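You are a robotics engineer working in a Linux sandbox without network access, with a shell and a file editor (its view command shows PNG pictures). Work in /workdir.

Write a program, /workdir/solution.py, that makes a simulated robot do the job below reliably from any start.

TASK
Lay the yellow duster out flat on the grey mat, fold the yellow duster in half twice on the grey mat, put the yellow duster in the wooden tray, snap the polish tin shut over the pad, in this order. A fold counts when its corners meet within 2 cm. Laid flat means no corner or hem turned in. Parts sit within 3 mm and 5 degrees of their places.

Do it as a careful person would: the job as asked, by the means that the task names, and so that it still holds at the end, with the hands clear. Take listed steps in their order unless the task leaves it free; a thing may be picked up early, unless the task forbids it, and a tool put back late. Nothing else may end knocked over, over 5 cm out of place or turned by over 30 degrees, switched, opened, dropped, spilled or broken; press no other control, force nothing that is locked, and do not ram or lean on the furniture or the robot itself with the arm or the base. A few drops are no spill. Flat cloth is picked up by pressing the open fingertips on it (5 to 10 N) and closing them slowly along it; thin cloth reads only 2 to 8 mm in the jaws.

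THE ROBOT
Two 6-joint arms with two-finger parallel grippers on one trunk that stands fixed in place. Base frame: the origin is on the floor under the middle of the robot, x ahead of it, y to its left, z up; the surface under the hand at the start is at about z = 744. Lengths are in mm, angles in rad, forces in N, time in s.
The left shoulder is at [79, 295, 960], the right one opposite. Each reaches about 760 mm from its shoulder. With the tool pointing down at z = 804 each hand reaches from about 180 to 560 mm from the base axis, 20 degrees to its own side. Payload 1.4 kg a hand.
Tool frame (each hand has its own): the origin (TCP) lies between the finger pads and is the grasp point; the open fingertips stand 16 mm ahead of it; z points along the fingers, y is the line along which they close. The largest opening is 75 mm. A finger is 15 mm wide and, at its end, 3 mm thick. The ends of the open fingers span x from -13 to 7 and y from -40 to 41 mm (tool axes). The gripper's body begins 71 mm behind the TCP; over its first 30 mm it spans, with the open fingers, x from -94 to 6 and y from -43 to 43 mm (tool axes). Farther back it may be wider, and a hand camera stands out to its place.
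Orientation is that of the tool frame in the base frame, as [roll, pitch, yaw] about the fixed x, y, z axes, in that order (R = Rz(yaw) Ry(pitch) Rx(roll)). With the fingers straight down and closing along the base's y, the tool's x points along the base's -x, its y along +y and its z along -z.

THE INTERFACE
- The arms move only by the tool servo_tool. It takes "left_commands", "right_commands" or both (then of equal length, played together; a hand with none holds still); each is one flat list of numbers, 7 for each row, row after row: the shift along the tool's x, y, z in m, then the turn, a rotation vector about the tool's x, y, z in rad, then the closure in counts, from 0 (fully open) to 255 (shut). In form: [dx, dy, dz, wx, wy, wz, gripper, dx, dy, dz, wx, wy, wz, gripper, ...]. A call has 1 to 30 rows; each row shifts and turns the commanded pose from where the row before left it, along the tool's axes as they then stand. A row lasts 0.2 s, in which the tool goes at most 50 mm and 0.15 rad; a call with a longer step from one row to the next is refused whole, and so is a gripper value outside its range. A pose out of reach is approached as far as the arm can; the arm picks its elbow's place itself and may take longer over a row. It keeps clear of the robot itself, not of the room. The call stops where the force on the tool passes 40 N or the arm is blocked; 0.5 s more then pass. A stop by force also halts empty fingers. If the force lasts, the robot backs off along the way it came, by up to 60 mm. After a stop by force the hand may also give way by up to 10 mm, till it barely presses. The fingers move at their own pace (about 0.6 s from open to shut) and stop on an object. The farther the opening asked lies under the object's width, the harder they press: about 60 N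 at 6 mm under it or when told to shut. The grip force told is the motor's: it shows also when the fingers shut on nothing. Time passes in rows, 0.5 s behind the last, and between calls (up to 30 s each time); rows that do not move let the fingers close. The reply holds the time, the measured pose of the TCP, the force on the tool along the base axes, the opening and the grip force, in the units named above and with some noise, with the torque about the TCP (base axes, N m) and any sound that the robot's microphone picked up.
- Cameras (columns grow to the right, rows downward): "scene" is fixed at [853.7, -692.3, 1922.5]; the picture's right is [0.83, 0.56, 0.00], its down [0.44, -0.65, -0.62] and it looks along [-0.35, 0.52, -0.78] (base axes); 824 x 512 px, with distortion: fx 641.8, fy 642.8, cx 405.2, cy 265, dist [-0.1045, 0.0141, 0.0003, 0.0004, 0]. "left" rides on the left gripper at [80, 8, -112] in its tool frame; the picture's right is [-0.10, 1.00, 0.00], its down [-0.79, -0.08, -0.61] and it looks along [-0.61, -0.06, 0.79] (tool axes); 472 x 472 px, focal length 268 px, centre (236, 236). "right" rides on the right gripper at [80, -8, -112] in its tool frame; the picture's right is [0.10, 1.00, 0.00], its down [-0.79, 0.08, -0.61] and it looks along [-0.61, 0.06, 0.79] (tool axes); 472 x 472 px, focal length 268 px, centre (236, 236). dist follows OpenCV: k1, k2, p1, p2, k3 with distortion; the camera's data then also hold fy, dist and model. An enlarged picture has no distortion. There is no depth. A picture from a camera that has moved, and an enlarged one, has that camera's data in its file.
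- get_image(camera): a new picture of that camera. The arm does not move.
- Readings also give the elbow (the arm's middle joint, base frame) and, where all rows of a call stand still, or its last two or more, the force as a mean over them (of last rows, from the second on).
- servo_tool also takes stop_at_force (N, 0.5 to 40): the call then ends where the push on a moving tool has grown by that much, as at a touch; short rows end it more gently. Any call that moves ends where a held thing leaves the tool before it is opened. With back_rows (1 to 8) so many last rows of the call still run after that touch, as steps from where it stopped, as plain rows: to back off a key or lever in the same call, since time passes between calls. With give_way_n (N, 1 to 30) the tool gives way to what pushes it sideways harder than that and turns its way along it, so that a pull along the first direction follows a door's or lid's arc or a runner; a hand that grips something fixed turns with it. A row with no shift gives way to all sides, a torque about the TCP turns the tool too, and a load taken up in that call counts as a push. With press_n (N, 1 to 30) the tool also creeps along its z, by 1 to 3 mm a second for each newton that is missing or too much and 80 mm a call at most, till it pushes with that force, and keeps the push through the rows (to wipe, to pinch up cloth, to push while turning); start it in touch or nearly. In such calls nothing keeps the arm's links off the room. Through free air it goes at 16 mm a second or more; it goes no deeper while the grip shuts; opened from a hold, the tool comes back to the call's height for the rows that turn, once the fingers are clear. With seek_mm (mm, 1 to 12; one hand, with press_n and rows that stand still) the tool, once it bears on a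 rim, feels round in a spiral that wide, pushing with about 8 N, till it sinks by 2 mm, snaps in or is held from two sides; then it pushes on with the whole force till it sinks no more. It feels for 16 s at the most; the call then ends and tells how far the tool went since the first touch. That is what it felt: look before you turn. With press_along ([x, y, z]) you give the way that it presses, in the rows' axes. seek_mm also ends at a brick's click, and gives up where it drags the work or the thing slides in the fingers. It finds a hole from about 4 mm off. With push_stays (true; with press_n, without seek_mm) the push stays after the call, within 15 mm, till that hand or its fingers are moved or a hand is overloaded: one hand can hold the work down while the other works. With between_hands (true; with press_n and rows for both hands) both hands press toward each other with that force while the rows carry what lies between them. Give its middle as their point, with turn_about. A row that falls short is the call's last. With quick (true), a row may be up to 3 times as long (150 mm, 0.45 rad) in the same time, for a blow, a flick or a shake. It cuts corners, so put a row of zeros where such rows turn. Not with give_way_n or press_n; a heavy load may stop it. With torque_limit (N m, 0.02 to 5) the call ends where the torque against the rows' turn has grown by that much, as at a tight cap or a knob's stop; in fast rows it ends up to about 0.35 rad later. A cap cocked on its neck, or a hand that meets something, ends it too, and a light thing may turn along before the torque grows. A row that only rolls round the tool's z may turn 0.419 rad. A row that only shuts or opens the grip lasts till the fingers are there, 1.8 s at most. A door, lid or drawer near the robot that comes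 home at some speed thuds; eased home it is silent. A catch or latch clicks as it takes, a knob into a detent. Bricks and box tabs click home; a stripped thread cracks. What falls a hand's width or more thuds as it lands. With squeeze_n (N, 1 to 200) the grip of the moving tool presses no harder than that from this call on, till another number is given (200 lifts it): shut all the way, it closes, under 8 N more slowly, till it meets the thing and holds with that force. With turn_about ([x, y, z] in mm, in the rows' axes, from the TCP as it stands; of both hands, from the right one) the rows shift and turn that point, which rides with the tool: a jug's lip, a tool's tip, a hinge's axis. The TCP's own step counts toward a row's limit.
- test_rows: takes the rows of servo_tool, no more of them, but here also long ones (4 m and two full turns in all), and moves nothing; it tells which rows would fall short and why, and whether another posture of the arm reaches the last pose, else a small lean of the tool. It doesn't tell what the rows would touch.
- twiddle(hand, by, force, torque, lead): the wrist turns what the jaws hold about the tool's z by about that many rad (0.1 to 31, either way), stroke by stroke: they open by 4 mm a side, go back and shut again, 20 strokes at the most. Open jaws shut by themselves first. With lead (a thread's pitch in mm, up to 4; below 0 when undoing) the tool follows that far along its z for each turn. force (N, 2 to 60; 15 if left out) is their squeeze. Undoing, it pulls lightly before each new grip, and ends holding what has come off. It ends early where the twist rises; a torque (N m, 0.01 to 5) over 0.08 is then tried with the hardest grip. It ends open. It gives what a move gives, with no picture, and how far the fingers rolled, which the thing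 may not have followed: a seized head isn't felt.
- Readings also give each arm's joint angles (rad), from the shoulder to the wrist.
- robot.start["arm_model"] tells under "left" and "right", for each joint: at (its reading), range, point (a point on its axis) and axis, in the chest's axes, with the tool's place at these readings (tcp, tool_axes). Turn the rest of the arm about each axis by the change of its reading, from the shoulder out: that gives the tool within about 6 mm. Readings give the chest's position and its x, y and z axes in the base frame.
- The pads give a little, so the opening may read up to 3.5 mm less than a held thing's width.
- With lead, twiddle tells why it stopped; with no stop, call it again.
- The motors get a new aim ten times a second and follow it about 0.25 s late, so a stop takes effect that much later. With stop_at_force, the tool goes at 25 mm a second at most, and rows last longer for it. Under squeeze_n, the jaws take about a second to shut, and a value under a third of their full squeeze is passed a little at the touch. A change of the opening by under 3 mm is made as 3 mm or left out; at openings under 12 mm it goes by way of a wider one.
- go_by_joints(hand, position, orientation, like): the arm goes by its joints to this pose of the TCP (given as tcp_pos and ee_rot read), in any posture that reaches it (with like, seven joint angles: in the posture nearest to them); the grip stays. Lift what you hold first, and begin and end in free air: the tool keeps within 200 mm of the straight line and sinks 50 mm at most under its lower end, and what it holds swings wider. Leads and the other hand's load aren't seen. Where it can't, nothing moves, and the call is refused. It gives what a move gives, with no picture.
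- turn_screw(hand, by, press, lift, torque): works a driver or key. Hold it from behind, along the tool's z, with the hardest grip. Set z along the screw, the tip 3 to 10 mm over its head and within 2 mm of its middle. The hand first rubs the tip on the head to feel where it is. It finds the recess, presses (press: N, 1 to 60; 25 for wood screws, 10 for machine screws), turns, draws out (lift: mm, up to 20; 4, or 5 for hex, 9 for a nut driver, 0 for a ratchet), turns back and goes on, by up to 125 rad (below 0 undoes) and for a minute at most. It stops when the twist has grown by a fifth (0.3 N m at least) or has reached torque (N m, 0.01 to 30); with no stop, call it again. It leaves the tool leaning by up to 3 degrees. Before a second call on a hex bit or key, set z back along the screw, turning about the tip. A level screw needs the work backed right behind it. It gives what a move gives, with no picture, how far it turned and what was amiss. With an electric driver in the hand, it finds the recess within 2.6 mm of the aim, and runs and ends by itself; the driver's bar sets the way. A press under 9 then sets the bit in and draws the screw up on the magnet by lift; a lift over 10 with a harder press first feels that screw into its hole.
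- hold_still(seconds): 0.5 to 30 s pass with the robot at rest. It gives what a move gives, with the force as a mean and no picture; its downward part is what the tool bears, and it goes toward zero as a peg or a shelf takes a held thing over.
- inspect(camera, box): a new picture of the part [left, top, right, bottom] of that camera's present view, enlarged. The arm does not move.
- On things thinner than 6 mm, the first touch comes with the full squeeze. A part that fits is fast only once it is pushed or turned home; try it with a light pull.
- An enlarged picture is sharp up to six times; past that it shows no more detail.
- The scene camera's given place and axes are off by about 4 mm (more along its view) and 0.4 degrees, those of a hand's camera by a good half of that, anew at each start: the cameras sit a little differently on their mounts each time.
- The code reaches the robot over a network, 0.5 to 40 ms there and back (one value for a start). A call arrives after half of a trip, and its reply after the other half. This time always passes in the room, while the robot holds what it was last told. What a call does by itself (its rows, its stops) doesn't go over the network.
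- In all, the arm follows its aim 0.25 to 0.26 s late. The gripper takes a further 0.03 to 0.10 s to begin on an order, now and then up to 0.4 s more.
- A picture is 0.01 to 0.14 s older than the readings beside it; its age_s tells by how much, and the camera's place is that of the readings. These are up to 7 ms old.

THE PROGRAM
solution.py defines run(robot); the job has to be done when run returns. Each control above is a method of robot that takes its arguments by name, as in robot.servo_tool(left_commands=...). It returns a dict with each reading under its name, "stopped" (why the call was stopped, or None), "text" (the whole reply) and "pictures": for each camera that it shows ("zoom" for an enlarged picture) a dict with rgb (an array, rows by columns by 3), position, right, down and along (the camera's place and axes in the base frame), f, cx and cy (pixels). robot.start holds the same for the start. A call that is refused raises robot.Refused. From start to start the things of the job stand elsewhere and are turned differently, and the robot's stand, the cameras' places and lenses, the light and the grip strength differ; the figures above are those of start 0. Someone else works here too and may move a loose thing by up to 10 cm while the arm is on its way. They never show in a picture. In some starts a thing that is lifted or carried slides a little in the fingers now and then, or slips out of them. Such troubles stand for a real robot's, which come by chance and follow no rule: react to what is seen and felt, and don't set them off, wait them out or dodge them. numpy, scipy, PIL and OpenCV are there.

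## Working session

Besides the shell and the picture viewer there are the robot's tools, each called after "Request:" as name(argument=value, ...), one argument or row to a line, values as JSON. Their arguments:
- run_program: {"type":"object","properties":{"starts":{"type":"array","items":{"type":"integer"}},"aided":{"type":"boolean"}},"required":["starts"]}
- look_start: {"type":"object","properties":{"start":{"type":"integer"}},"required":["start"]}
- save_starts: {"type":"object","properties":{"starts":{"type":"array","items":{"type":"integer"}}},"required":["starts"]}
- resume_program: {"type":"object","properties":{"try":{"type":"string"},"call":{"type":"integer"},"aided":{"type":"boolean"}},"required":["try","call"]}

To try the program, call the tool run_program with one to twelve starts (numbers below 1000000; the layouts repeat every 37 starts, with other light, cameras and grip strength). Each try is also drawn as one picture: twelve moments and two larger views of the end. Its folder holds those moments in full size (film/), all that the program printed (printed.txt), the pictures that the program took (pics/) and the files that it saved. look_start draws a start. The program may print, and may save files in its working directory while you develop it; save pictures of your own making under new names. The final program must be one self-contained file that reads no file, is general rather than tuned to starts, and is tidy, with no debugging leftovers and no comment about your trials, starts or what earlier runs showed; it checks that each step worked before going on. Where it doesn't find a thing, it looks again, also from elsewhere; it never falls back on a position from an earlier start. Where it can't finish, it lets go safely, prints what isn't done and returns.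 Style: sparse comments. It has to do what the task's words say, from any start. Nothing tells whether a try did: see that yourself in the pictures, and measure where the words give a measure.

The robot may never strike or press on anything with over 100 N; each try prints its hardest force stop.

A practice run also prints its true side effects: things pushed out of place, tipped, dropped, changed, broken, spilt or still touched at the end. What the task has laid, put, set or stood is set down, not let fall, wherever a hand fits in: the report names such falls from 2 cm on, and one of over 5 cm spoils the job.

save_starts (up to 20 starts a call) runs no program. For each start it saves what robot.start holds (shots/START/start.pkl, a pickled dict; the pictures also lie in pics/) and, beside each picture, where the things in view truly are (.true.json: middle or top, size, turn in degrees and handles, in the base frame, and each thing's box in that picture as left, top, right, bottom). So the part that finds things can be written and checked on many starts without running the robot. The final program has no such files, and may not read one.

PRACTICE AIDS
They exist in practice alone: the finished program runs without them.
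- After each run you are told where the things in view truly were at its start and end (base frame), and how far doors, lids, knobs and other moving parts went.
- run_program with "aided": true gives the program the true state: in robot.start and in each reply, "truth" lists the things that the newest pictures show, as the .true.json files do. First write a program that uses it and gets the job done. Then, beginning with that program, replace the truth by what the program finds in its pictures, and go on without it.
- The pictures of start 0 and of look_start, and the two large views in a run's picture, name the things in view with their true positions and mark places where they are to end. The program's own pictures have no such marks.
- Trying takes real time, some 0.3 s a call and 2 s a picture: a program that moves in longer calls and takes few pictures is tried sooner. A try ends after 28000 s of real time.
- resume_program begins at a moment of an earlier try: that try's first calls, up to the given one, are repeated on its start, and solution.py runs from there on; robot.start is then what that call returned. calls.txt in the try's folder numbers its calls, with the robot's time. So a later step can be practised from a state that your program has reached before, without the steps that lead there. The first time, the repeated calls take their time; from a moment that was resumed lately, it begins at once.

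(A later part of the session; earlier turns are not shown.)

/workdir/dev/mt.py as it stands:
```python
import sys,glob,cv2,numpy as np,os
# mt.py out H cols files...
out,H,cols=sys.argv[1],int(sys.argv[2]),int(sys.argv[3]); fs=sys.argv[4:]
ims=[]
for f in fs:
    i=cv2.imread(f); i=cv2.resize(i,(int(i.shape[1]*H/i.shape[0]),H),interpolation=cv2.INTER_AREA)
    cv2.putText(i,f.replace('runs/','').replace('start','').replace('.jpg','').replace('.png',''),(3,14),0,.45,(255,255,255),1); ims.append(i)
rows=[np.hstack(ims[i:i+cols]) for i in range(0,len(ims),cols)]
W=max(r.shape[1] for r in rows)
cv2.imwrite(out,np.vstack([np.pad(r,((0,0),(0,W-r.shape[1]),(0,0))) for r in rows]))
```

```bash
cd /workdir && cat src/50_hands.py src/60_duster.py
```

```text
# ---------------------------------------------------------------- pinching and carrying cloth

class Pinch:
    """Where the inner fingertip bears, the way to the outer one and the gap between them.

    The inner fingertip stays in its place as they close, unless the pinch is even.
    """

    def __init__(self, inner, out, gap, even=False, play=0.45):
        self.out, self.gap, self.play = out, gap, play
        self.centre = inner + out * gap / 2
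        self.slide = 0 if even else gap / 2


def tip_pinch(tip, other=None):
    """A corner is pinched along the hem that leads to the other point; any other tip across the rim."""
    if other is None or tip.quality < 0.55:
        return Pinch(tip.point + 38 * tip.inward, -tip.inward, 44)
    sign = 1 if across(tip.inward) @ (other - tip.point) > 0 else -1
    along, side = (toward(heading(tip.inward) + way * sign * tip.angle / 2) for way in (1, -1))
    return Pinch(tip.point + 8 * side + 32 * along, -along, 40)


def hem_pinch(corner, along, back):
    """A pinch across the hem that runs along from a corner, with both fingertips on the cloth."""
    return Pinch(corner + HEM_INSET * along + HEM_BITE * back, -back, 42, play=0.15)


def even_pinch(centre, out, gap=40):
    return Pinch(centre - out * gap / 2, out, gap, even=True)


HEM_INSET, HEM_BITE = 10.0, 51.0


class Hands:
    """The two hands at work on cloth."""

    def __init__(self, bench):
        self.bench, self.rig = bench, bench.rig
        self.outer, self.bite = {}, {}

    def pose_for(self, hand, pinch, near=None):
        """A pose with both fingertips on the mat, or None."""
        rig, tip = self.rig, at(pinch.centre, MAT_Z)
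        square = heading(pinch.out) + np.pi / 2
        near = bearing(hand, tip) / 2 if near is None else near

        def cost(flip, swing, tilt):
            return 1.5 * abs(swing) + abs(tilt - 0.05) + 0.5 * abs(wrap(square + flip + swing - near))

        options = itertools.product((0, np.pi), np.linspace(-pinch.play, pinch.play, 7), np.arange(-0.5, 0.66, 0.05))
        for flip, swing, tilt in sorted(options, key=lambda option: cost(*option)):
            R = tool(square + flip + swing, tilt)
            if rig.reaches(hand, tip, R) and rig.reaches(hand, tip + 60 * UP, R, 0.02) and self.bench.clears(tip, R):
                return tip + at(toward(square + flip + swing), 0) * np.clip(40 * tilt - 3, -8, 4), R
        return None

    def poses_for(self, pinches):
        """A pose for each hand's pinch, or None if the hands cannot take them together."""
        poses = {hand: self.pose_for(hand, pinch) for hand, pinch in pinches.items()}
        return poses if all(poses.values()) and (len(poses) < 2 or clearance(poses) > 55) else None

    def hover(self, poses, height):
        self.rig.go({hand: [(tip + max(height, 130) * UP, R, OPEN), (tip + height * UP, R, OPEN)]
                     for hand, (tip, R) in poses.items()}, rest=1)

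    def holds(self, hand):
        return self.rig.grip[hand] > 250 and self.rig.gap(hand) > 1.0

    def level(self, hand, gap):
        """Rocks the hand until both fingertips bear alike."""
        rig, last = self.rig, 0
        for _ in range(5):
            R = rig.pose(hand)[1]
            uneven = 1000 * rig.torque(hand) @ R[:, 0] / max(rig.force(hand)[2], 6) / (gap / 2 + 3)
            note('   uneven', float(uneven))
            if abs(uneven) < 0.5:
                return
            crossed = last * uneven < 0
            self.bench.press(hand, (None, R @ turn([np.sign(uneven) * (0.011 if crossed else 0.022), 0, 0]), None), rows=2)
            if crossed:
                return
            last = uneven

    def nip(self, hand, pinch, pose):
        """Presses the open fingertips on the cloth and closes them along it."""
        rig = self.rig
        tip, R = pose
        for height in (30, 6):
            rig.move({hand: (tip + height * UP, R, closure(pinch.gap))}, step=30)
        self.bench.touch(hand)
        self.level(hand, pinch.gap)
        closing = rig.pose(hand)[1][:, 1]
        self.outer[hand], self.bite[hand] = np.sign(closing[:2] @ pinch.out), pinch.gap
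        err = rig.tip(hand) - tip #dev
        self.bench.press(hand, (rig.tip(hand) - at(closing, 0) * self.outer[hand] * pinch.slide, None, SHUT), rows=7)
        for _ in range(2):
            if rig.grip[hand] < SHUT:
                self.bench.press(hand, (None, None, SHUT), rows=3)
        if rig.grip[hand] < SHUT or rig.gap(hand) > 4:
            rig.move({hand: (None, None, SHUT)})
        note('NIP', hand, '=>', rig.gap(hand), 'at', tip[:2], 'err', err, 'att', attitude(hand, tip, R) * 57.3)
        return self.holds(hand)

    def grasp(self, hand, aim):
        """From the hover, pinches where aim(attempt) sees fit, until the cloth is caught."""
        rig = self.rig
        hover = rig.pose(hand)
        for attempt in range(3):
            pinch = aim(attempt)
            pose = self.pose_for(hand, pinch, attitude(hand, *hover)[2])
            if pose is None:
                break
            if self.nip(hand, pinch, pose):
                return
            rig.move({hand: [(rig.tip(hand) + 20 * UP, None, None), (*hover, OPEN)]}, rest=1)
        raise Setback('the fingers do not catch the duster')

    def lift(self, hands, height):
        self.rig.go({hand: (at(self.rig.tip(hand), MAT_Z + height), None, None) for hand in hands})
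        self.confirm(hands)

    def confirm(self, hands):
        if not all(map(self.holds, hands)):
            raise Setback('the duster slipped out of the fingers')

    def span(self):
        return norm(self.rig.tip(LEFT) - self.rig.tip(RIGHT))

    def stretch(self, most, step=26):
        """Draws the hands apart until the cloth is taut; tells their distance."""
        rig = self.rig
        for _ in range(16):
            self.confirm(HANDS)
            apart = unit(rig.tip(RIGHT) - rig.tip(LEFT))
            pull = (rig.force(LEFT) - rig.force(RIGHT)) @ apart / 2
            if pull > 3 or self.span() > most:
                break
            size = step if pull < 1.5 else step / 2
            rig.move({hand: (rig.tip(hand) + share * size * apart, None, None)
                      for hand, share in zip(HANDS, (-0.35, 0.65))})
        note('stretch', self.span(), float(pull))
        return self.span() - min(3 * max(pull, 0), 14)

    def carry(self, stance, stops, **options):
        """Takes the hands through (x, y, height) in the work frame; stance holds each one's (offset, R)."""
        work = self.bench.work
        self.rig.go({hand: [(at(work.world(vec(x, y) + offset), MAT_Z + height), R, None) for x, y, height in stops]
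                     for hand, (offset, R) in stance.items()}, **options)
        self.confirm(stance)

    def outward(self, hand):
        return at(unit(self.rig.pose(hand)[1][:2, 1]), 0) * self.outer[hand]

    def withdraw(self, hands):
        rig = self.rig
        rig.move({hand: (rig.tip(hand) - 80 * rig.pose(hand)[1][:, 2], None, None) for hand in hands})

    def let_go(self, hands, gap=36, shift=0):
        """Opens just above the table; with a shift, the outer fingertip gives way to the cloth."""
        rig = self.rig
        rig.move({hand: (rig.tip(hand) + shift * self.outward(hand), None, closure(gap)) for hand in hands}, rows=3)
        self.withdraw(hands)

    def smooth_out(self):
        """Opens while pressing, so that the outer fingertips draw the pinched ridge flat."""
        rig = self.rig
        for hand in HANDS:
            self.bench.touch(hand, 6)
        rig.move({hand: (rig.tip(hand) + (self.bite[hand] / 2 + 12) * self.outward(hand), None, closure(self.bite[hand] + 4))
                  for hand in HANDS}, rows=7, press_n=6)
        self.withdraw(HANDS)

    def give_back(self):
        """Lowers whatever cloth is still held onto the mat, and lets go."""
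        rig = self.rig
        holding = [hand for hand in HANDS if self.holds(hand)]
        for hand in set(HANDS) - set(holding):
            rig.move({hand: (None, None, closure(max(rig.gap(hand), 30)))})
            self.bench.park([hand])
        if holding:
            middle = np.mean([rig.tip(hand) for hand in holding], axis=0)
            place = at(self.bench.mat.world(np.clip(self.bench.mat.local(middle), -60, 60)), middle[2])
            place[0] = np.clip(place[0], 380, 520)
            if middle[2] < MAT_Z + 25:
                place = middle
            over = {hand: rig.tip(hand) + place - middle for hand in holding}
            rig.move({hand: [(tip, None, None), (at(tip, MAT_Z + 12), None, None)] for hand, tip in over.items()})
            self.let_go(holding)


# ---------------------------------------------------------------- the duster

NEAR_EDGE, RIGHT_EDGE, FAR_EDGE, LEFT_EDGE = range(4)
TRAY_SIDE, TRAY_INSIDE, TRAY_RIM = 240.0, 226.0, 770.0
SIDEWAYS = {LEFT: 1, RIGHT: -1}


class Duster:
    """Spreading, folding and stowing the duster. Places are in the work frame, which is square with the mat."""

    def __init__(self, bench):
        self.bench, self.rig, self.hands = bench, bench.rig, Hands(bench)
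        self.mat_x, self.mat_y = bench.work.local(bench.mat.origin)
        self.near = self.mat_x - MAT_HALF[0]
        self.front = np.clip(290, self.near + 12, self.near + 110)
        self.middle = np.clip(0, self.mat_y - 58, self.mat_y + 58)
        self.chance = np.random.default_rng(0)

    def look(self, hands, scene=False):
        views = [self.bench.scene_view()] * scene + [self.bench.sighted(hand) for hand in hands]
        result = Outline(self.bench.mat, views)
        show(self.bench, result)
        return result

    def survey(self, x=150, scene=True):
        spots = {hand: self.bench.work.world((self.front + x, self.middle + 110 * side)) for hand, side in SIDEWAYS.items()}
        self.rig.go({hand: self.bench.overlook(hand, spot) for hand, spot in spots.items()}, rest=1)
        return self.look(HANDS, scene)

    def approach(self, poses, outline, height=70):
        """Hovers over the poses and makes sure that the duster still lies as it did."""
        if not poses:
            raise Setback('the duster is out of reach')
        self.hands.hover(poses, height)
        close = self.look(poses, True)
        if close.strayed(outline) > 12:
            raise Setback('the duster has been moved')
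        return close

    def corners_seen(self, hand, *guesses):
        """These corners as the hand sees them now."""
        points = [tip.point for tip in self.look([hand]).tips() if tip.angle < 2.1]
        return [min(points + [guess], key=lambda point: 18 if point is guess else norm(point - guess)) for guess in guesses]

    def stance(self, span):
        """The hands side by side, each turned as the line between them is."""
        rig, work = self.rig, self.bench.work
        turned = wrap(work.yaw + np.pi / 2 - heading(rig.tip(LEFT) - rig.tip(RIGHT)))
        return {hand: (vec(0, side * span / 2), tool(np.clip(attitude(hand, *rig.pose(hand))[2] + turned, -1.6, 1.6)))
                for hand, side in SIDEWAYS.items()}

    def square_stance(self, span):
        """The hands side by side, closing across the line between them."""
        rig, yaw = self.rig, self.bench.work.yaw
        return {hand: (vec(0, side * span / 2), tool(yaw + np.pi / 2 * np.sign(wrap(attitude(hand, *rig.pose(hand))[2] - yaw))))
                for hand, side in SIDEWAYS.items()}

    # spreading

    def spread(self, rounds):
        """Hangs the duster from its nearest tips and trails it over the mat until a whole hem shows, then lays it out."""
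        lays, fetched = 0, False
        for count in range(rounds):
            outline = self.survey()
            if self.lies_flat(outline):
                return outline
            tips = [tip for tip in outline.tips() if self.bench.on_mat(tip.point + 15 * tip.inward, (4, 6))]
            hem = self.near_hem(outline, tips) if lays < 2 else None
            lays = lays + 1 if hem else 0
            try:
                if hem:
                    self.lay_out(hem, outline)
                    continue
                pair = self.choose_pair(outline, tips, 0.03 * max(count - 4, 0), 0 if fetched else 1.75)
                fetched = pair is None
                if pair:
                    self.trail(pair, outline)
                else:
                    self.fetch(outline, tips, high=count > 0)
            except Setback as setback:
                note('SETBACK', setback)
                self.hands.give_back()
        raise Setback('the duster does not lie flat')

    def lies_flat(self, outline):
        shape = Rectangle(outline, self.bench.work)
        note('SURVEY', 'lengths', shape.lengths, 'dent', float(shape.dent), 'area', float(outline.area / SIDE ** 2), 'yaw', shape.yaw * 57.3, measure())
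        return shape.dent < 8 and shape.misfit(SIDE, SIDE) < 11 and self.bench.on_mat(shape.corners, -4)

    def near_hem(self, outline, tips):
        """Each hand's corner, if a whole hem lies straight on the near side."""
        work = self.bench.work
        for left, right in itertools.permutations([tip for tip in tips if tip.quality > 0.6 and tip.blunt < 7], 2):
            line = right.point - left.point
            hem = Frame(left.point, heading(line))
            along, back = hem.local(outline.rim).T
            front = (along > 20) & (along < norm(line) - 20) & (back < 60)
            if abs(norm(line) - SIDE + 6) < 22 and hem.y @ work.x > 0.8 and front.any() and abs(back[front]).max() < 22:
                return {LEFT: left.point, RIGHT: right.point}
        return None

    def lay_out(self, corners, outline):
        """Flings the duster out by its near corners and draws it onto the mat."""
        hands, front, y = self.hands, self.front, self.middle
        note('LAY out')
        hem = Frame(corners[LEFT], heading(corners[RIGHT] - corners[LEFT]))
        self.approach(hands.poses_for({hand: hem_pinch(corners[hand], side * hem.x, hem.y)
                                       for hand, side in SIDEWAYS.items()}), outline)
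        for hand, side in SIDEWAYS.items():
            hands.grasp(hand, lambda _: hem_pinch(*self.corners_seen(hand, corners[hand]), side * hem.x, hem.y))
        hands.lift(HANDS, 60)
        stance = self.square_stance(SIDE - 2 * HEM_INSET + 4)
        hands.carry(stance, [(500, y, 365)], rest=3)
        snap(self, 'taut')
        fling = ((590, 370), (675, 370), (715, 355), (680, 285), (600, 195), (front + 190, 130))
        hands.carry(stance, [(x, y, height) for x, height in fling], quick=True)
        hands.carry(stance, [(front + HEM_BITE + x, y, height) for x, height in ((26, 50), (-4, 22), (8, 6))], step=40)
        hands.smooth_out()

    def choose_pair(self, outline, tips, whim, least):
        """The two tips that most likely are neighbouring corners and that the hands can take together."""
        ahead = outline.rim @ self.bench.work.x

        def worth(tip):
            x = tip.point @ self.bench.work.x
            return tip.quality + min(ahead.max() - x, 220) / 400 + 0.3 * (x < ahead.min() + 25) * (tip.angle < 2.3)

        def merit(left, right):
            return (worth(left) + worth(right) + 0.7 * (left.link(right) + right.link(left))
                    + np.interp(norm(left.point - right.point), (170, 340, 420), (0, 0.3, -0.2)) + self.chance.normal(0, whim))

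        def uncrossed(left, right):
            forward, aside = left.point - right.point
            return np.hypot(forward, aside) > 170 and aside > (60 if forward < 0 else -0.15 * forward)

        pairs = [(merit(*pair), *pair) for pair in itertools.permutations(tips, 2) if uncrossed(*pair)]
        for score, left, right in sorted(pairs, key=lambda pair: -pair[0])[:20]:
            for others in ((right.point, left.point), (None, None)):
                choice = dict(zip(HANDS, zip((left, right), others)))
                if score > least and self.hands.poses_for({hand: tip_pinch(*aim) for hand, aim in choice.items()}):
                    note('LAY pair', round(score, 2), left.point, right.point, 'q', float(left.quality), float(right.quality), 'links', float(left.link(right)), float(right.link(left)), others[0] is not None)
                    return choice
        return None

    def take_tips(self, choice, outline):
        """Pinches each hand's (tip, other point) where a close look shows it."""
        close = self.approach(self.hands.poses_for({hand: tip_pinch(*aim) for hand, aim in choice.items()}), outline)
        for hand, (tip, other) in choice.items():
            def aim(attempt):
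                tips = (self.look([hand], True) if attempt else close).tips()
                seen = min(tips + [tip], key=lambda found: norm(found.point - tip.point) + 25 * (found is tip))
                seen.quality = tip.quality
                pinch = tip_pinch(seen, other if attempt < 2 else None)
                return pinch if self.hands.pose_for(hand, pinch) else tip_pinch(tip, other)

            self.hands.grasp(hand, aim)
        self.hands.lift(choice, 70)

    def trail(self, choice, outline):
        """Hangs the duster from two tips and draws it away over the mat, so that its free corners lie nearest."""
        hands = self.hands
        self.take_tips(choice, outline)
        span = hands.span()
        hands.carry(self.stance(span - 5), [(480, min(self.middle - 25, self.mat_y + 215 - span / 2), 380)])
        span = hands.stretch(430)
        stance = self.stance(span)
        snap(self, 'taut')
        y, hem = min(self.middle - 25, self.mat_y + 205 - span / 2), max(self.front + 25, 345)
        stops = ((-90, 385), (-75, 335), (135, 255), (10, 205), (225, 90), (200, 14))
        hands.carry(stance, [(hem + x, y, height) for x, height in stops])
        hands.let_go(HANDS)

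    def fetch(self, outline, tips, high):
        """Draws the duster across the mat by one tip, to where both hands can get at it."""
        rig, hands, work = self.rig, self.hands, self.bench.work
        goal = work.world((max(self.front, 330) + 130, self.middle - 20))
        way = unit(goal - outline.centre) if norm(goal - outline.centre) > 40 else -work.y
        aims = [(hand, tip) for tip in tips or outline.tips() for hand in HANDS if hands.pose_for(hand, tip_pinch(tip))]
        if not aims:
            raise Setback('the duster is out of reach')
        if high:
            hand, tip = max(aims, key=lambda aim: aim[1].quality + 0.2 * (aim[0] == RIGHT) + self.chance.normal(0, 0.1))
        else:
            hand, tip = max(aims, key=lambda aim: aim[1].point @ way + 60 * ((aim[0] == RIGHT) == (way[1] < 0)))
        note('FETCH', hand, high, tip.point)
        self.bench.park(set(HANDS) - {hand})
        self.take_tips({hand: (tip, None)}, outline)
        if high:
            x, side = max(self.front + 50, 350), -SIDEWAYS[hand]
            stops = [(x + 60, 0, 400), (x, 150, 400), (x + 50, -40, 200), (x + 130, -190, 70), (x + 140, -200, 12)]
            hands.carry({hand: (vec(0, 0), tool(0))}, [(x, self.mat_y + side * y, height) for x, y, height in stops])
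        else:
            end = self.bench.mat.local(rig.tip(hand)[:2] + goal - outline.centre + 80 * way)
            end = self.bench.mat.world(np.clip(end, -190, 190))
            end[0] = np.clip(end[0], 340, 580)
            rig.go({hand: [(at(end, MAT_Z + height), None, None) for height in (70, 12)]})
        hands.let_go([hand])

    # folding

    def fold_once(self, outline):
        """Lifts the duster by the middles of its sides and trails both halves away from the crease."""
        hands, work = self.hands, self.bench.work
        flat = Rectangle(outline, work)
        sides = {LEFT: flat.corners[[0, 3]], RIGHT: flat.corners[[1, 2]]}

        def pinch(hand, near, far):
            out = unit(near - far)
            return even_pinch((near + far) / 2 + SIDEWAYS[hand] * 12 * across(out), out)

        self.approach(hands.poses_for({hand: pinch(hand, *sides[hand]) for hand in HANDS}), outline, 140)
        for hand in HANDS:
            hands.grasp(hand, lambda _: pinch(hand, *self.corners_seen(hand, *sides[hand])))
        hands.lift(HANDS, 200)
        stance = self.square_stance(SIDE - 2 * 12 + 5)
        crease, y = max(self.near + 16, 340), self.middle - 30
        hands.carry(stance, [(crease + 280, y, 200)], rest=3)
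        snap(self, 'half')
        stops = [(265, 160), (205, 130), (60, 40), (30, 16), (16, 7)]
        hands.carry(stance, [(crease + x, y, height) for x, height in stops], step=36)
        hands.let_go(HANDS, 30, 14)
        outline = self.survey(crease + 85 - self.front, False)
        strip = Rectangle(outline, work)
        note('STRIP', 'lengths', strip.lengths, 'dent', float(strip.dent), 'flat was', flat.lengths, measure())
        if strip.dent > 14 or abs(strip.lengths - [flat.width, flat.depth / 2] * 2).max() > 14:
            fault('the first fold is not neat')
        return outline

    def fold_twice(self, outline):
        """Lifts the strip by its middle and trails both halves to the right of the crease."""
        rig, hands, work = self.rig, self.hands, self.bench.work
        strip = Rectangle(outline, work)

        def pinch(*corners):
            return even_pinch(np.mean(corners, 0), across(toward(strip.yaw)), 46)

        self.bench.park([RIGHT])
        self.approach(hands.poses_for({LEFT: pinch(*strip.corners)}), outline, 170)
        hands.grasp(LEFT, lambda _: pinch(*self.corners_seen(LEFT, *strip.corners)))
        snap(self, 'nipped', LEFT)
        hands.lift([LEFT], 205)
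        snap(self, 'quarter')
        x, y = work.local(strip.centre)[0], self.mat_y + 170
        stops = [(-270, 205), (-255, 160), (-200, 130), (-50, 40), (-16, 16), (0, 8)]
        hands.carry({LEFT: (vec(0, 0), tool(work.yaw))}, [(x, y + side, height) for side, height in stops], step=36)
        hands.let_go([LEFT], 30, 14)
        rig.go({LEFT: self.bench.overlook(LEFT, work.world((x - 10, y - 70)), 360)}, rest=1)
        outline = self.look([LEFT])
        pack = Rectangle(outline, work)
        note('PACK', 'lengths', pack.lengths, 'dent', float(pack.dent), 'strip was', strip.lengths, measure())
        if pack.dent > 16 or abs(pack.lengths - [strip.width / 2, strip.depth] * 2).max() > 16:
            fault('the second fold is not neat')
        return outline

    # stowing

    def find_tray(self):
        bench, rig = self.bench, self.rig
        for spot in ((0, 400), (-60, 330), (40, 470)):
            rig.go({LEFT: bench.overlook(LEFT, bench.mat.world(spot), 440)}, rest=1)
            tray = self.tray_in([bench.sighted(LEFT), bench.scene_view()])
            if tray:
                return tray
        raise Setback('the wooden tray is not in sight')

    def tray_in(self, views):
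        """The tray's frame, or None."""
        try:
            outline = Outline(Frame(self.bench.mat.world((0, 300)), self.bench.mat.yaw), views, View.wooden, TRAY_RIM - 3, 3)
        except Setback:
            return None
        shape = Rectangle(outline, self.bench.work)
        note('TRAY', shape.centre, shape.lengths, float(shape.dent), true('wooden tray'))
        return Frame(shape.centre, shape.yaw) if shape.misfit(TRAY_SIDE, TRAY_SIDE) < 25 else None

    def stow(self, outline):
        """Takes the folded duster by its crease and trails it over the tray's rim."""
        rig, hands, bench = self.rig, self.hands, self.bench
        pack = Rectangle(outline, bench.work)
        tray = self.find_tray()
        middle, along = pack.middle(LEFT_EDGE)
        pinch = Pinch(middle + 34 * across(along), -across(along), 44)
        self.approach(hands.poses_for({LEFT: pinch}), outline)
        hands.grasp(LEFT, lambda _: pinch)
        how = variant('stow', STOW) #dev
        hands.lift([LEFT], 50)
        snap(self, how)
        tray = self.tray_in([bench.scene_view()]) or tray
        stops = {'low': [(-165, 55), (-120, 75), (55, 75), (72, 12)], 'mid': [(-165, 110), (-120, 120), (35, 110), (62, 50), (72, 12)],
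                 'hang': [(-165, 215), (-100, 215), (-75, 165), (20, 90), (58, 40), (72, 12)]}[how]
        rig.go({LEFT: [(at(tray.world((0, y)), MAT_Z + height), tool(tray.yaw), None) for y, height in stops]}, step=30)
        hands.confirm([LEFT])
        hands.let_go([LEFT], 30, 8)
        rig.go({LEFT: bench.overlook(LEFT, tray.origin, 380)}, rest=1)
        outline = self.look([LEFT])
        tray = self.tray_in(outline.views) or tray
        pack = Rectangle(outline, tray)
        note('STOWED', 'lengths', pack.lengths, 'dent', float(pack.dent), 'reach', tray.local(outline.rim).min(0), tray.local(outline.rim).max(0), measure())
```

```bash
cd /workdir && cat src/70_tin.py src/80_run.py dev/debug.py dev/plan.py dev/x9.py dev/build.sh dev/pk.sh dev/seq.py
```

```text
# ---------------------------------------------------------------- the polish tin

class Round:
    """An upright round thing; its colour shows on its top and as far as the skirt reaches down from it."""

    def __init__(self, name, radius, height, colour, skirt=0):
        self.name, self.radius, self.height, self.colour, self.skirt = name, radius, height, colour, skirt

    def match(self, view, guess, top, reach, cell, band):
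        """The place within reach of the guess where the thing's outline shows best, and how well (at most 1)."""
        eye = view.position
        shrink = (eye[2] - top) / (eye[2] - top + self.skirt)
        foot = (eye[:2] - guess) * (1 - shrink)
        small = Grid(Frame((0, 0), 0), cell * np.ceil((self.radius + norm(foot) + band) / cell), cell)
        beyond = np.min([np.linalg.norm(small.points - share * foot, axis=2) - self.radius * (1 + share * (shrink - 1))
                         for share in np.linspace(0, 1, 7)], axis=0)
        kernel = (np.clip(-beyond / cell, -0.5, 0.5) * (abs(beyond) < band)).astype(np.float32)
        kernel /= 2 * np.where(kernel > 0, kernel[kernel > 0].sum(), -kernel[kernel < 0].sum())
        grid = Grid(Frame(guess, 0), reach + small.ticks[-1], cell)
        signs = np.where(view.hidden & ~self.colour(view), 0, 2.0 * self.colour(view) - 1)
        score = cv2.matchTemplate(np.nan_to_num(view.sample(signs, grid.level(top))), kernel, cv2.TM_CCORR)
        _, best, _, cells = cv2.minMaxLoc(score)
        return grid.place(np.add(cells, len(kernel) // 2)), best

    def locate(self, view, guess, foot=TABLE_Z, reach=120):
        """The thing's centre, or None."""
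        top = foot + self.height
        centre, _ = self.match(view, guess, top, reach, 2, 14)
        centre, _ = self.match(view, centre, top, 10, 1, 8)
        centre, score = self.match(view, centre, top, 4, 0.25, 5)
        note('  locate', self.name, centre, float(score))
        return centre if score > 0.5 else None


PAD = Round('pad', 18.3, 17, View.cream, 4)
HELD_PAD = Round('pad', 17.5, 17, lambda view: view.cream(-0.35), 15)
LID = Round('lid', 27.8, 13, View.crimson, 13)
TIN = Round('tin', 24.6, 46, View.yellow)
FILLED_TIN = Round('tin', 24.6, 46, View.inside_tin)
POLISH_LEVEL, SHUT_LEVEL = 26, 35


class Tin:
    """Putting the pad into the tin and the lid on it, with the left hand."""

    def __init__(self, bench):
        self.bench, self.rig = bench, bench.rig
        self.sag = 0.0

    def find(self, *things):
        """Where these things stand on the table."""
        bench, rig = self.bench, self.rig
        places = {}
        for spot, height in (((-170, 410), 420), ((-90, 520), 380), ((-150, 250), 380), ((60, 450), 440), ((0, 100), 440)):
            rig.go({LEFT: bench.overlook(LEFT, bench.mat.world(spot), height)}, rest=1)
            view = rig.look(LEFT)
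            keep(self, 'over', view)
            for thing in things:
                if places.get(thing) is None:
                    places[thing] = thing.locate(view, bench.mat.world(spot), reach=260)
            if all(places[thing] is not None for thing in things):
                return [places[thing] for thing in things]
        raise Setback(f'the {next(thing.name for thing in things if places[thing] is None)} is not in sight')

    def orientation(self, place, goal):
        """A hold that suits both places and leaves the fingers the most room beside the first."""
        rig = self.rig
        view = rig.look(LEFT)
        taken = ~(view.green() | view.grey())

        def crowding(azimuth):
            spots = [at(place + toward(azimuth) * ahead + across(toward(azimuth)) * side, TABLE_Z + 15)
                     for ahead in (-12, 0, 12) for side in (-60, -50, -42, 42, 50, 60)]
            return np.nanmean(np.r_[view.sample(taken, np.array([spots]))[0], 0])

        def cost(option):
            azimuth, tilt = option
            return 4 * crowding(azimuth) + 4 * tilt + 0.4 * abs(azimuth - bearing(LEFT, place))

        for azimuth, tilt in sorted(itertools.product(np.arange(-1.9, 1.9, 0.1), np.arange(0, 0.5, 0.1)), key=cost):
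            R = tool(azimuth, tilt)
            if all(rig.reaches(LEFT, at(point, z), R) for point in (place, goal) for z in (TABLE_Z, TABLE_Z + 120)):
                return R
        raise Setback('the tin or its parts are out of reach')

    def close_look(self, thing, place, R, foot=TABLE_Z):
        """Hovers beside the thing until it is seen to stay where it is."""
        rig = self.rig
        for _ in range(4):
            over = at(place, foot + thing.height + 62) - 45 * R[:, 0]
            rig.go({LEFT: (at(over, max(over[2], TABLE_Z + 85)), R, None)}, rest=1)
            view = rig.look(LEFT)
            keep(self, thing.name, view)
            before, place = place, thing.locate(view, place, foot)
            if place is None:
                break
            if norm(place - before) < 15:
                return place, view
        raise Setback(f'the {thing.name} is not where it was')

    def pick(self, thing, place, R, opening, rise, squeeze):
        """Takes a thing from the table; tells how far its foot lies under the fingertips."""
        rig = self.rig
        rig.move({LEFT: (None, None, closure(opening))})
        place, _ = self.close_look(thing, place, R)
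        rig.go({LEFT: [(at(place, TABLE_Z + 60), R, None), (at(place, TABLE_Z + 22), R, None)]}, step=30)
        rig.settle({LEFT: (at(place, TABLE_Z + 6), R, None)}, 1)
        table = self.bench.touch(LEFT)
        note('touch', thing.name, rig.tip(LEFT), rig.force(LEFT), place)
        if table > TABLE_Z + 10:
            raise Setback(f'the fingers do not get round the {thing.name}')
        self.sag = table - TABLE_Z
        rig.settle({LEFT: (at(place, table + rise), R, None)}, 1)
        rig.move({LEFT: (None, None, SHUT)}, rows=2, squeeze_n=squeeze)
        depth = rig.tip(LEFT)[2] - table
        note('held', thing.name, rig.gap(LEFT), 'depth', float(depth))
        self.confirm(thing)
        rig.go({LEFT: (at(place, TABLE_Z + 110), R, None)}, step=30)
        self.confirm(thing)
        return depth

    def confirm(self, thing):
        if not -14 < self.rig.gap(LEFT) - 2 * thing.radius < 6:
            raise Setback(f'the {thing.name} is not in the fingers')

    def centre_over(self, held, depth, tin, place, R, level):
        """Brings the held thing's foot to this level, true to the tin; tells where the tin stands."""
        rig = self.rig
        place, view = self.close_look(tin, place, R)
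        self.confirm(held)
        tip = rig.tip(LEFT)
        centre = held.locate(view, tip[:2], tip[2] - depth, 24)
        offset = vec(0, 0) if centre is None else centre - tip[:2]
        note('in hand', held.name, offset, centre is not None, 'along x', float(offset @ R[:2, 0]))
        for height in (TIN.height + 16, level):
            rig.settle({LEFT: (at(place - offset, TABLE_Z + self.sag + height + depth), R, None)}, 0.8)
        self.confirm(held)
        return place

    def put_pad(self):
        rig = self.rig
        pad, tin = self.find(PAD, FILLED_TIN)
        if norm(pad - tin) < 25:
            return tin
        R = self.orientation(pad, tin)
        depth = self.pick(PAD, pad, R, 58, 8, 10)
        tin = self.centre_over(HELD_PAD, depth, TIN, tin, R, POLISH_LEVEL + 7)
        note('pad down', rig.tip(LEFT), rig.force(LEFT), true('round pad'), true('polish tin'))
        rig.move({LEFT: (None, None, closure(42))}, rows=2)
        rig.go({LEFT: (rig.tip(LEFT) + 50 * UP, None, None)}, step=20)
        tin, view = self.close_look(FILLED_TIN, tin, R)
        pad = PAD.locate(view, tin, TABLE_Z + POLISH_LEVEL, 30)
        note('pad in', true('round pad'))
        if pad is None or norm(pad - tin) > 10:
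            raise Setback('the pad does not lie in the tin')
        return tin

    def put_lid(self):
        rig = self.rig
        lid, tin = self.find(LID, FILLED_TIN)
        R = self.orientation(lid, tin)
        depth = self.pick(LID, lid, R, FULL_GAP, 3, 30)
        tin = self.centre_over(LID, depth, FILLED_TIN, tin, R, TIN.height + 5)
        self.bench.press(LEFT, rows=8, force=25, seek_mm=5)
        note('seek', rig.tip(LEFT), true('polish tin lid'), true('polish tin'))
        rig.move({LEFT: (None, None, OPEN)})
        rig.go({LEFT: (rig.tip(LEFT) + 50 * UP, None, None)}, step=25)
        return tin, R

    def press_home(self, tin, R):
        """Presses on the lid's middle; its height tells whether it is home."""
        rig = self.rig
        lid, _ = self.close_look(LID, tin, R, TABLE_Z + SHUT_LEVEL)
        top = TABLE_Z + self.sag + SHUT_LEVEL + LID.height
        rig.go({LEFT: (at(lid, top + 40), R, closure(24))}, step=30)
        rig.settle({LEFT: (at(lid, top + 12), R, None)}, 1)
        self.bench.touch(LEFT)
        self.bench.press(LEFT, rows=8, force=30)
        proud = rig.tip(LEFT)[2] - top
        note('pressed', float(proud), rig.force(LEFT), true('polish tin lid'))
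        rig.go({LEFT: (at(lid, top + 70), R, None)}, step=25)
        if abs(proud) > 6:
            raise Setback('the lid does not sit on the tin')

    def give_back(self):
        rig = self.rig
        rig.move({LEFT: (None, None, closure(min(rig.gap(LEFT) + 12, FULL_GAP)))})
        self.bench.park([LEFT])


# ---------------------------------------------------------------- the job

def tried(times, step, recover):
    """Runs a step until it works."""
    for left in reversed(range(times)):
        try:
            return step()
        except Setback as setback:
            note('SETBACK', setback)
            recover()
            if not left:
                raise


def do_duster(bench):
    duster = Duster(bench)

    def whole():
        duster.stow(duster.fold_twice(duster.fold_once(duster.spread(ROUNDS))))

    tried(TIMES, whole, duster.hands.give_back)


def do_tin(bench):
    tin = Tin(bench)
    bench.park([RIGHT])
    tried(4, tin.put_pad, tin.give_back)
    tried(4, lambda: tin.press_home(*tin.put_lid()), tin.give_back)
    bench.park()
# ---- dev hooks
import time as _t, pickle as _p
np.set_printoptions(linewidth=220,suppress=True,precision=1)
_LOG=open('log.txt','w'); _S={'n':0,'truth':None,'img':0,'t0':_t.time(),'time':0}
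def note(*a): print(*[round(x,2) if isinstance(x,float) else x for x in a],file=_LOG,flush=True)
LIMIT=[700,2400]
class Watchdog(BaseException): pass
class Spy:
    def __init__(s,r): s.r=r; s.start=r.start; s.Refused=r.Refused; _S['truth']=r.start.get('truth')
    def __getattr__(s,name):
        f=getattr(s.r,name)
        def call(**k):
            if _S['n']>LIMIT[0] or _t.time()-_S['t0']>LIMIT[1]: raise Watchdog()
            t=_t.time(); r=f(**k); _S['n']+=1
            if r.get('truth'): _S['truth']=r['truth']
            if 'time_s' in r:
                _S['time']=r['time_s']
                extra=[l for l in r['text'].split('\n') if l and not l.startswith(('left_','right_','chest','time_s','left joints','right joints','taken'))]
                hs=[h for h in HANDS if h+'_commands' in k] or [k.get('hand','left')]
                note(f"  #{_S['n']} {name} t={r['time_s']} w={_t.time()-_S['t0']:.0f}",len(k.get(hs[0]+'_commands',[]))//7,{a:b for a,b in k.items() if 'commands' not in a and a!='press_along'} or '',*[f"{h[0]}{np.round(r[h+'_tcp_pos']).astype(int).tolist()} F{np.round(r[h+'_contact_force']).astype(int).tolist()} g{r[h+'_finger_gap']}" for h in hs],*extra)
            return r
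        return call
def true(name):
    return next((x for x in (_S['truth'] or []) if x['name']==name and 'centre' in x),None)
def show(bench,o,marks=(),tag=''):
    g=Grid(Frame(bench.mat.world((0,40)),bench.mat.yaw+np.pi/2),350,1.4); L=g.level(MAT_Z+2)[::-1,:][::1,::-1][:, :]
    L=g.level(MAT_Z+2)[:,::-1]
    def px(p):
        q=(g.frame.local(p)-g.ticks[0])/g.cell; return (int(round(len(g.ticks)-1-q[0])),int(round(q[1])))
    im=np.zeros(L.shape,np.float32); done=np.zeros(L.shape[:2],bool)
    for v in o.views[::-1]:
        c=np.dstack([v.sample(v.rgb[...,i],L) for i in (2,1,0)]); ok=(v.sample(~v.hidden|v.yellow(),L)>.5)&~done
        im[ok]=c[ok]; done|=ok
    im=np.ascontiguousarray(np.clip(np.nan_to_num(im)*1.3,0,255).astype(np.uint8))
    for p,s in zip(o.rim,o.sure): cv2.circle(im,px(p),0,(0,255,0) if s else (0,0,255))
    d=true('yellow duster'); _S['img']+=1; s=f"{_S['img']} #{_S['n']} t={_S['time']:.0f} A={o.area/SIDE**2:.2f}"
    if d:
        for i,c in enumerate(d['own_corners']):
            cv2.circle(im,px(c),3,(255,0,255),-1); cv2.putText(im,f'{i}:{c[2]-744:.0f}',px(c),0,.45,(255,255,255),1)
        note('VIEW',s,'corners',np.array(d['own_corners']).astype(int).tolist(),'open',d['lies_open'],'top',d['top_z']); s+=f" open={d['lies_open']}"
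    else: note('VIEW',s)
    for h in HANDS: cv2.drawMarker(im,px(bench.rig.tip(h)),(255,255,0),cv2.MARKER_CROSS,10,1)
    for m in marks: cv2.drawMarker(im,px(m),(0,0,255),cv2.MARKER_TILTED_CROSS,10,1)
    cv2.putText(im,s+' '+tag,(4,im.shape[0]-8),0,.55,(255,255,255),1)
    cv2.imwrite(f"v{_S['img']:02d}.jpg",im)
    _p.dump(dict(rim=o.rim,sure=o.sure,mask=np.packbits(o.mask),shape=o.mask.shape,mat=(bench.mat.origin,bench.mat.yaw),truth=d),open(f"o{_S['img']:02d}.pkl",'wb'))
def snap(b,name,hand=None):
    rig=b.rig; _S['img']+=1
    if hand: v=rig.look(hand)
    else:
        P=[rig.tip(h)+d for h in HANDS if b.hands.holds(h) for d in (vec(0,0,80),vec(0,0,-100))]+[at(b.bench.mat.world((x,y)),744) for x in (-200,100) for y in (220,-120)]
        v=rig.zoom_on(P)
    cv2.imwrite(f"v{_S['img']:02d}.jpg",cv2.putText(v.rgb[...,::-1].copy(),name,(4,40),0,.7,(255,255,255),1))
    d=true('yellow duster')
    if d: note('SNAP',_S['img'],name,'corners',np.array(d['own_corners']).astype(int).tolist(),'open',d['lies_open'],'top',d['top_z'],*[rig.tip(h) for h in HANDS])
def run(robot):
    import traceback
    try: main(Spy(robot))
    except (Exception,Watchdog): note(traceback.format_exc()); print(traceback.format_exc()[-600:])
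def dump(views,tip,*a):
    d=true('yellow duster'); C=np.array(d['own_corners']) if d else np.zeros((0,3)); ims=[]
    for v in views:
        im=v.rgb[...,::-1].copy()
        cv2.drawMarker(im,tuple(int(x) for x in v.project(tip)),(0,0,255),cv2.MARKER_TILTED_CROSS,12,1)
        for i,c in enumerate(C): cv2.putText(im,str(i),tuple(int(x) for x in np.clip(v.project(c),-99,9999)),0,.6,(255,0,255),2)
        ims.append(cv2.resize(im,(int(im.shape[1]*472/im.shape[0]),472)))
    _S['img']+=1; cv2.imwrite(f"v{_S['img']:02d}.jpg",np.hstack(ims))
    note('TIP',_S['img'],tip,*a,'corners',C.astype(int).tolist(),'err',C[C[:,2].argmin()]-tip if len(C) else '')
def ready(robot,cls=None):
    b=(cls or Bench)(robot); rig=b.rig; key=str(np.round(rig.scene.position,1).tolist())
    _r.seed(key+str(robot.start.get('time_s',0))+str(_t.time()))
    if key in CALIB and robot.start.get('time_s',0)>1:
        c=CALIB[key]; rig.errors={h:np.array(c[h]) for h in HANDS}; rig.scene_error=np.array(c['scene']); b.usual=dict(rig.errors); b.mat=Frame(*c['mat']); b.work=Frame((0,0),b.mat.yaw)
    else: b.find_mat(); b.calibrate()
    open('calib.txt','w').write(repr({key:dict({h:rig.errors[h].tolist() for h in HANDS},scene=rig.scene_error.tolist(),mat=(b.mat.origin.tolist(),b.mat.yaw),work=(b.work.origin.tolist(),b.work.yaw))}))
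    return b
import random as _r
def variant(name,options):
    v=_r.choice(options); note('VARIANT',name,v); return v
def measure():
    d=true('yellow duster')
    if not d: return ''
    C=np.array(d['own_corners']); D=np.linalg.norm(C[:,None]-C,axis=2)+1e4*np.eye(4)
    return f"TRUE {C.astype(int).tolist()} pairs {np.sort(D,1)[:,0].round()} all {D[D<1e4].max():.0f} top {d['top_z']}"
def keep(t,tag,view):
    _S['img']+=1
    _p.dump(dict(tag=tag,rgb=view.rgb,position=view.position,axes=view.axes,focal=view.focal,centre=view.centre,dist=view.dist,hidden=view.hidden,truth=_S['truth'],pose=t.rig.pose(LEFT),gap=t.rig.gap(LEFT),mat=t.bench.mat.origin),open(f"k{_S['img']:02d}.pkl",'wb'))
    cv2.imwrite(f"k{_S['img']:02d}.jpg",view.rgb[...,::-1])
def fault(s): note('FAULT',s)
def peek(rig,hand,tag,point=None,half=75):
    tip,R=rig.pose(hand); p=tip if point is None else point
    eye=vec(80,8 if hand==LEFT else -8,-112)-TIP; s=1 if hand==LEFT else -1
    ax=np.array([[-.1*s,1,0],[-.79,-.08*s,-.61],[-.61,-.06*s,.79]]); l=ax@((p-tip)@R-eye); c=236+268*l[:2]/l[2]
    c=np.clip(c,half,472-half)
    im=rig.picture(hand,[c[0]-half,c[1]-half,c[0]+half,c[1]+half])['rgb'][...,::-1].copy(); _S['img']+=1
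    cv2.imwrite(f"p{hand[0]}{_S['img']:02d}.jpg",cv2.putText(im,tag,(4,70),0,1.2,(255,255,255),2))
    note('PEEK',_S['img'],hand,tag,tip,rig.gap(hand),rig.force(hand),measure())
STOW=('low',)
def main(robot):
    LIMIT[:]=[900,2400]
    b=ready(robot); d=Duster(b)
    d.stow(d.fold_twice(d.fold_once(d.spread(3))))
ROUNDS,TIMES=6,1
def main(robot):
    LIMIT[:]=[900,2400]
    b=ready(robot)
    try: do_duster(b)
    except Setback as e: note('GAVE UP',e); b.park()
    do_tin(b)
#!/bin/sh
cd /workdir; cat src/*.py dev/debug.py $@ > solution.py
python3 - >> solution.py <<'E'
import glob
C={}
for f in sorted(glob.glob('/workdir/runs/*/calib.txt')): C.update(eval(open(f).read()))
print('CALIB='+repr(C))
E
python3 -m py_compile solution.py
#!/bin/sh
cd /workdir; grep -E "SURVEY|STRIP|PACK|STOW|^corner|NIP|CYCLE|stretch|Error|Setback|^VIEW.*open (0\.[89]|1)|$3zzzz" runs/$1/log.txt | cut -c1-260 | sed -e 's/array//g'
python3 dev/mt.py view/p.jpg 160 ${2:-12} runs/$1/pl*.jpg runs/$1/pr*.jpg
python3 - $1 <<'F'
import sys,cv2,numpy as np,subprocess
d='runs/'+sys.argv[1]; fs=[]; last=None
for l in open(d+'/log.txt'):
    if l.startswith('VIEW'): last=int(l.split()[1])
    if l.startswith('SNAP'): fs.append(f'{d}/v{int(l.split()[1]):02d}.jpg')
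    if l.startswith(('SURVEY','STRIP','PACK','STOWED')): fs.append(f'{d}/v{last:02d}.jpg')
subprocess.run(['python3','dev/mt.py','view/q.jpg','300','6']+fs)
ims=[i for i in (cv2.imread('view/p.jpg'),cv2.imread('view/q.jpg')) if i is not None]; W=max(i.shape[1] for i in ims)
cv2.imwrite('view/a.jpg',np.vstack([np.pad(i,((0,0),(0,W-i.shape[1]),(0,0))) for i in ims]))
F
rm -f view/p.jpg view/q.jpg
import sys,re,glob,cv2,numpy as np
# seq.py RUN H COLS starts... : survey views and hangs of each start in a row
run,H,N=sys.argv[1],int(sys.argv[2]),int(sys.argv[3]); rows=[]; W0=H*43//40
for s in sys.argv[4:]:
    d=f'runs/{run}_start{s}'; L=[l for l in open(d+'/log.txt') if not l.startswith('  #')]; ims=[]; last=None; sur=None; span=''
    for i,l in enumerate(L):
        if l.startswith('VIEW'): last=int(l.split()[1])
        if l.startswith('stretch'): span=l.split()[1][:3]
        if l.startswith(('SURVEY','STRIP','PACK','STOWED')):
            im=cv2.resize(cv2.imread(f'{d}/v{last:02d}.jpg')[70:470,60:490],(W0,H),interpolation=cv2.INTER_AREA)
            cv2.putText(im,f'{s} v{last} {l.split()[0]}',(3,14),0,.45,(255,255,255),1); ims.append(im); sur=im
            m=re.search(r'MAT ([-\d.]+) ([-\d.]+) ([-\d.]+)',''.join(L))
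        if l.startswith('NIP') and sur is not None:
            import pickle; o=pickle.load(open(glob.glob(d+'/o*.pkl')[0],'rb')); org,yaw=o['mat']
            p=np.array(re.search(r'at \[([^\]]*)\]',l).group(1).split(),float)-org; x,y=p@[np.cos(yaw),np.sin(yaw)],p@[-np.sin(yaw),np.cos(yaw)]
            c=((250-(y-40)/1.4-60)*W0/430,(250-x/1.4-70)*H/400); ok=float(l.split()[3])>1
            cv2.drawMarker(sur,(int(c[0]),int(c[1])),(255,0,0) if ok else (0,0,255),cv2.MARKER_TILTED_CROSS,8,2)
        if l.startswith('SNAP') and N>0:
            im=cv2.imread(f'{d}/v{int(l.split()[1]):02d}.jpg'); y=(im[...,2].astype(int)-im[...,0]>60)&(im[...,1]>0.68*im[...,2]); cx=int(np.median(np.nonzero(y)[1])) if y.any() else 0
            w=min(im.shape[1],int(im.shape[0]*.7)); x0=int(np.clip(cx-w//2,0,im.shape[1]-w))
            im=cv2.resize(im[:,x0:x0+w],(int(H*.7),H),interpolation=cv2.INTER_AREA); cv2.putText(im,span,(3,H-6),0,.5,(0,255,255),1); ims.append(im)
        if l.startswith(('LAY','FETCH','SETBACK','FAULT')) and sur is not None:
            cv2.putText(sur,' '.join(l.split()[l.startswith('SET'):][:5])[:30],(3,H-6-14*l.startswith(('SET','FAU'))),0,.42,(0,255,255),1)
    n=abs(N)
    if ims: rows+=[np.hstack(ims[i:i+n]) for i in range(0,len(ims),n)]
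W=max(r.shape[1] for r in rows)
cv2.imwrite('view/a.jpg',np.vstack([np.pad(r,((0,0),(0,W-r.shape[1]),(0,0))) for r in rows]))
```

```bash
cd /workdir && ls runs/027_start0 | head -80; ls runs/027_start0/pics | tail -30; grep -vE "^  #" runs/027_start0/log.txt | cut -c1-250 | head -70
```

```text
calib.txt
calls.txt
film
film.png
log.txt
o01.pkl
o02.pkl
o03.pkl
o04.pkl
o06.pkl
o07.pkl
o08.pkl
o09.pkl
o11.pkl
o12.pkl
pics
printed.txt
solution.py
v01.jpg
v02.jpg
v03.jpg
v04.jpg
v05.jpg
v06.jpg
v07.jpg
v08.jpg
v09.jpg
v10.jpg
v11.jpg
v12.jpg
v13.jpg
128_zoom.json
128_zoom.png
129_left.json
129_left.png
130_right.json
130_right.png
131_zoom.json
131_zoom.png
132_left.json
132_left.png
138_zoom.json
138_zoom.png
139_right.json
139_right.png
149_zoom.json
149_zoom.png
159_zoom.json
159_zoom.png
160_left.json
160_left.png
161_right.json
161_right.png
163_zoom.json
163_zoom.png
164_left.json
164_left.png
165_right.json
165_right.png
185_zoom.json
185_zoom.png
  sighted left 102 [-0.7  2.3 -0.5] [ 0.6 -0.2  0.3]
  sighted right 84 [-3.  -0.5  0.4] [-0.2 -0.4  0. ]
VIEW 1 #5 t=77 A=0.67 corners [[592, 66, 754], [372, 66, 746], [370, -285, 745], [591, -261, 748]] open 0.67 top 766.0
SURVEY lengths [346.7 227.6 355.8 229.8] dent 14.92 area 0.67 yaw 1.4 TRUE [[592, 66, 754], [372, 66, 746], [370, -285, 745], [591, -261, 748]] pairs [220. 220. 222. 222.] all 415 top 766.0
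LAY out
  sighted left 26 [ 3.6 -1.5  1.3] [-0.3 -0.5  0.1]
  sighted right 11 [0. 0. 0.] [0. 0. 0.]
VIEW 2 #9 t=82 A=0.68 corners [[592, 66, 754], [372, 66, 746], [370, -285, 745], [591, -261, 748]] open 0.67 top 766.0
  sighted left 27 [ 3.6 -1.5  1.3] [-0.3 -0.5  0.1]
VIEW 3 #11 t=82 A=0.39 corners [[592, 66, 754], [372, 66, 746], [370, -285, 745], [591, -261, 748]] open 0.67 top 766.0
   uneven -0.64
   uneven 0.79
NIP left => 2.2 at [409.2  56.3] err [0.2 1.5 3.2] att [ -2.9   0.  -90.5]
  sighted right 12 [0. 0. 0.] [0. 0. 0.]
VIEW 4 #19 t=91 A=0.34 corners [[590, 65, 753], [397, 68, 745], [370, -285, 745], [591, -261, 748]] open 0.65 top 766.0
   uneven -0.83
   uneven 0.64
NIP right => 3.3 at [ 408.6 -277.9] err [-0.4 -0.6 -2.8] att [ 2.9 -0.  89.6]
SNAP 5 taut corners [[525, 45, 800], [488, 46, 1086], [490, -292, 1098], [505, -291, 809]] open 0.14 top 1126.0 [ 497.1   44.5 1107.7] [ 498.5 -285.5 1110.4]
  sighted left 118 [-0.6  2.5 -0.5] [ 0.5 -0.2  0.3]
  sighted right 107 [-3.5 -0.1 -0.3] [-0.3 -0.4  0.2]
VIEW 6 #38 t=116 A=0.99 corners [[677, 56, 748], [323, 59, 745], [326, -295, 745], [674, -291, 745]] open 0.99 top 759.0
SURVEY lengths [352.6 340.9 345.8 343.8] dent 39.09 area 0.99 yaw 0.32 TRUE [[677, 56, 748], [323, 59, 745], [326, -295, 745], [674, -291, 745]] pairs [347. 354. 348. 347.] all 496 top 759.0
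LAY out
  sighted left 28 [ 4.3 -0.8  1.4] [-0.3 -0.6  0.2]
  sighted right 20 [-1.9  0.1 -0.6] [-0.   0.3  0.1]
VIEW 7 #42 t=120 A=1.01 corners [[677, 56, 748], [323, 59, 745], [326, -295, 745], [674, -291, 745]] open 0.99 top 759.0
  sighted left 25 [ 4.1 -0.9  1.3] [-0.3 -0.5  0.2]
VIEW 8 #44 t=120 A=0.43 corners [[677, 56, 748], [323, 59, 745], [326, -295, 745], [674, -291, 745]] open 0.99 top 759.0
   uneven -0.32
NIP left => 2.6 at [359.9  46.6] err [-0.2  0.1  3.7] att [ -2.9  -0.  -89.7]
  sighted right 19 [0. 0. 0.] [0. 0. 0.]
VIEW 9 #50 t=127 A=0.40 corners [[668, 61, 748], [348, 59, 745], [326, -296, 745], [674, -289, 745]] open 0.96 top 761.0
   uneven -1.05
   uneven 0.87
NIP right => 2.1 at [ 363.4 -286.2] err [-1.  -1.  -2.2] att [ 2.9  0.  90.3]
SNAP 10 taut corners [[511, 46, 800], [486, 45, 1087], [489, -292, 1098], [500, -295, 809]] open 0.12 top 1126.0 [ 500.3   43.3 1109.7] [ 499.7 -284.6 1110.5]
  sighted left 117 [-0.6  2.4 -0.7] [ 0.6 -0.1  0.3]
  sighted right 109 [-3.4  0.2 -0.4] [-0.2 -0.4  0.3]
VIEW 11 #69 t=152 A=0.95 corners [[677, 55, 748], [323, 51, 745], [321, -293, 745], [675, -294, 745]] open 0.95 top 769.0
SURVEY lengths [349.9 327.8 346.1 334.7] dent 40.66 area 0.95 yaw 0.28 TRUE [[677, 55, 748], [323, 51, 745], [321, -293, 745], [675, -294, 745]] pairs [349. 344. 344. 349.] all 498 top 769.0
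LAY pair 2.98 [326.4  48.2] [ 324.3 -295.9] q 0.5 0.4 links 0.1 0.05 True
  sighted left 27 [1.5 1.8 1.3] [ 0.1 -0.2  0.2]
  sighted right 23 [-4.3 -1.6 -0.6] [-0.2  0.5 -0. ]
VIEW 12 #73 t=156 A=0.97 corners [[677, 55, 748], [323, 51, 745], [321, -293, 745], [675, -294, 745]] open 0.95 top 769.0
   uneven 0.96
   uneven 0.66
   uneven -1.23
NIP left => 2.0 at [339.1  40.5] err [-1.7  0.2  3.7] att [ 2.3 -1.7 54.6]
   uneven -0.81
   uneven 0.84
NIP right => 1.6 at [ 335.9 -287.9] err [ 0.7  0.7 -1.9] att [ -2.2  -1.8 -50.8]
stretch 335.83 4.25
SNAP 13 taut corners [[476, 48, 815], [463, 14, 1131], [468, -320, 1142], [481, -297, 793]] open 0.12 top 1142.0 [ 478.7   14.2 1127.5] [ 478.3 -321.6 1126.7]
Traceback (most recent call last):
  File "solution.py", line 1543, in run
    try: main(Spy(robot))
         ~~~~^^^^^^^^^^^^
  File "solution.py", line 1587, in main
    d.stow(d.fold_twice(d.fold_once(d.spread(3))))
                                    ~~~~~~~~^^^
  File "solution.py", line 1049, in spread
    raise Setback('the duster does not lie flat')
<run_path>.Setback: the duster does not lie flat
```

```bash
cd /workdir && python3 dev/mt.py view/a.jpg 480 4 runs/027_start0/v06.jpg runs/027_start0/pics/123_zoom.png runs/027_start0/pics/124_left.png runs/027_start0/pics/125_right.png
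```

```text
(no output)
```

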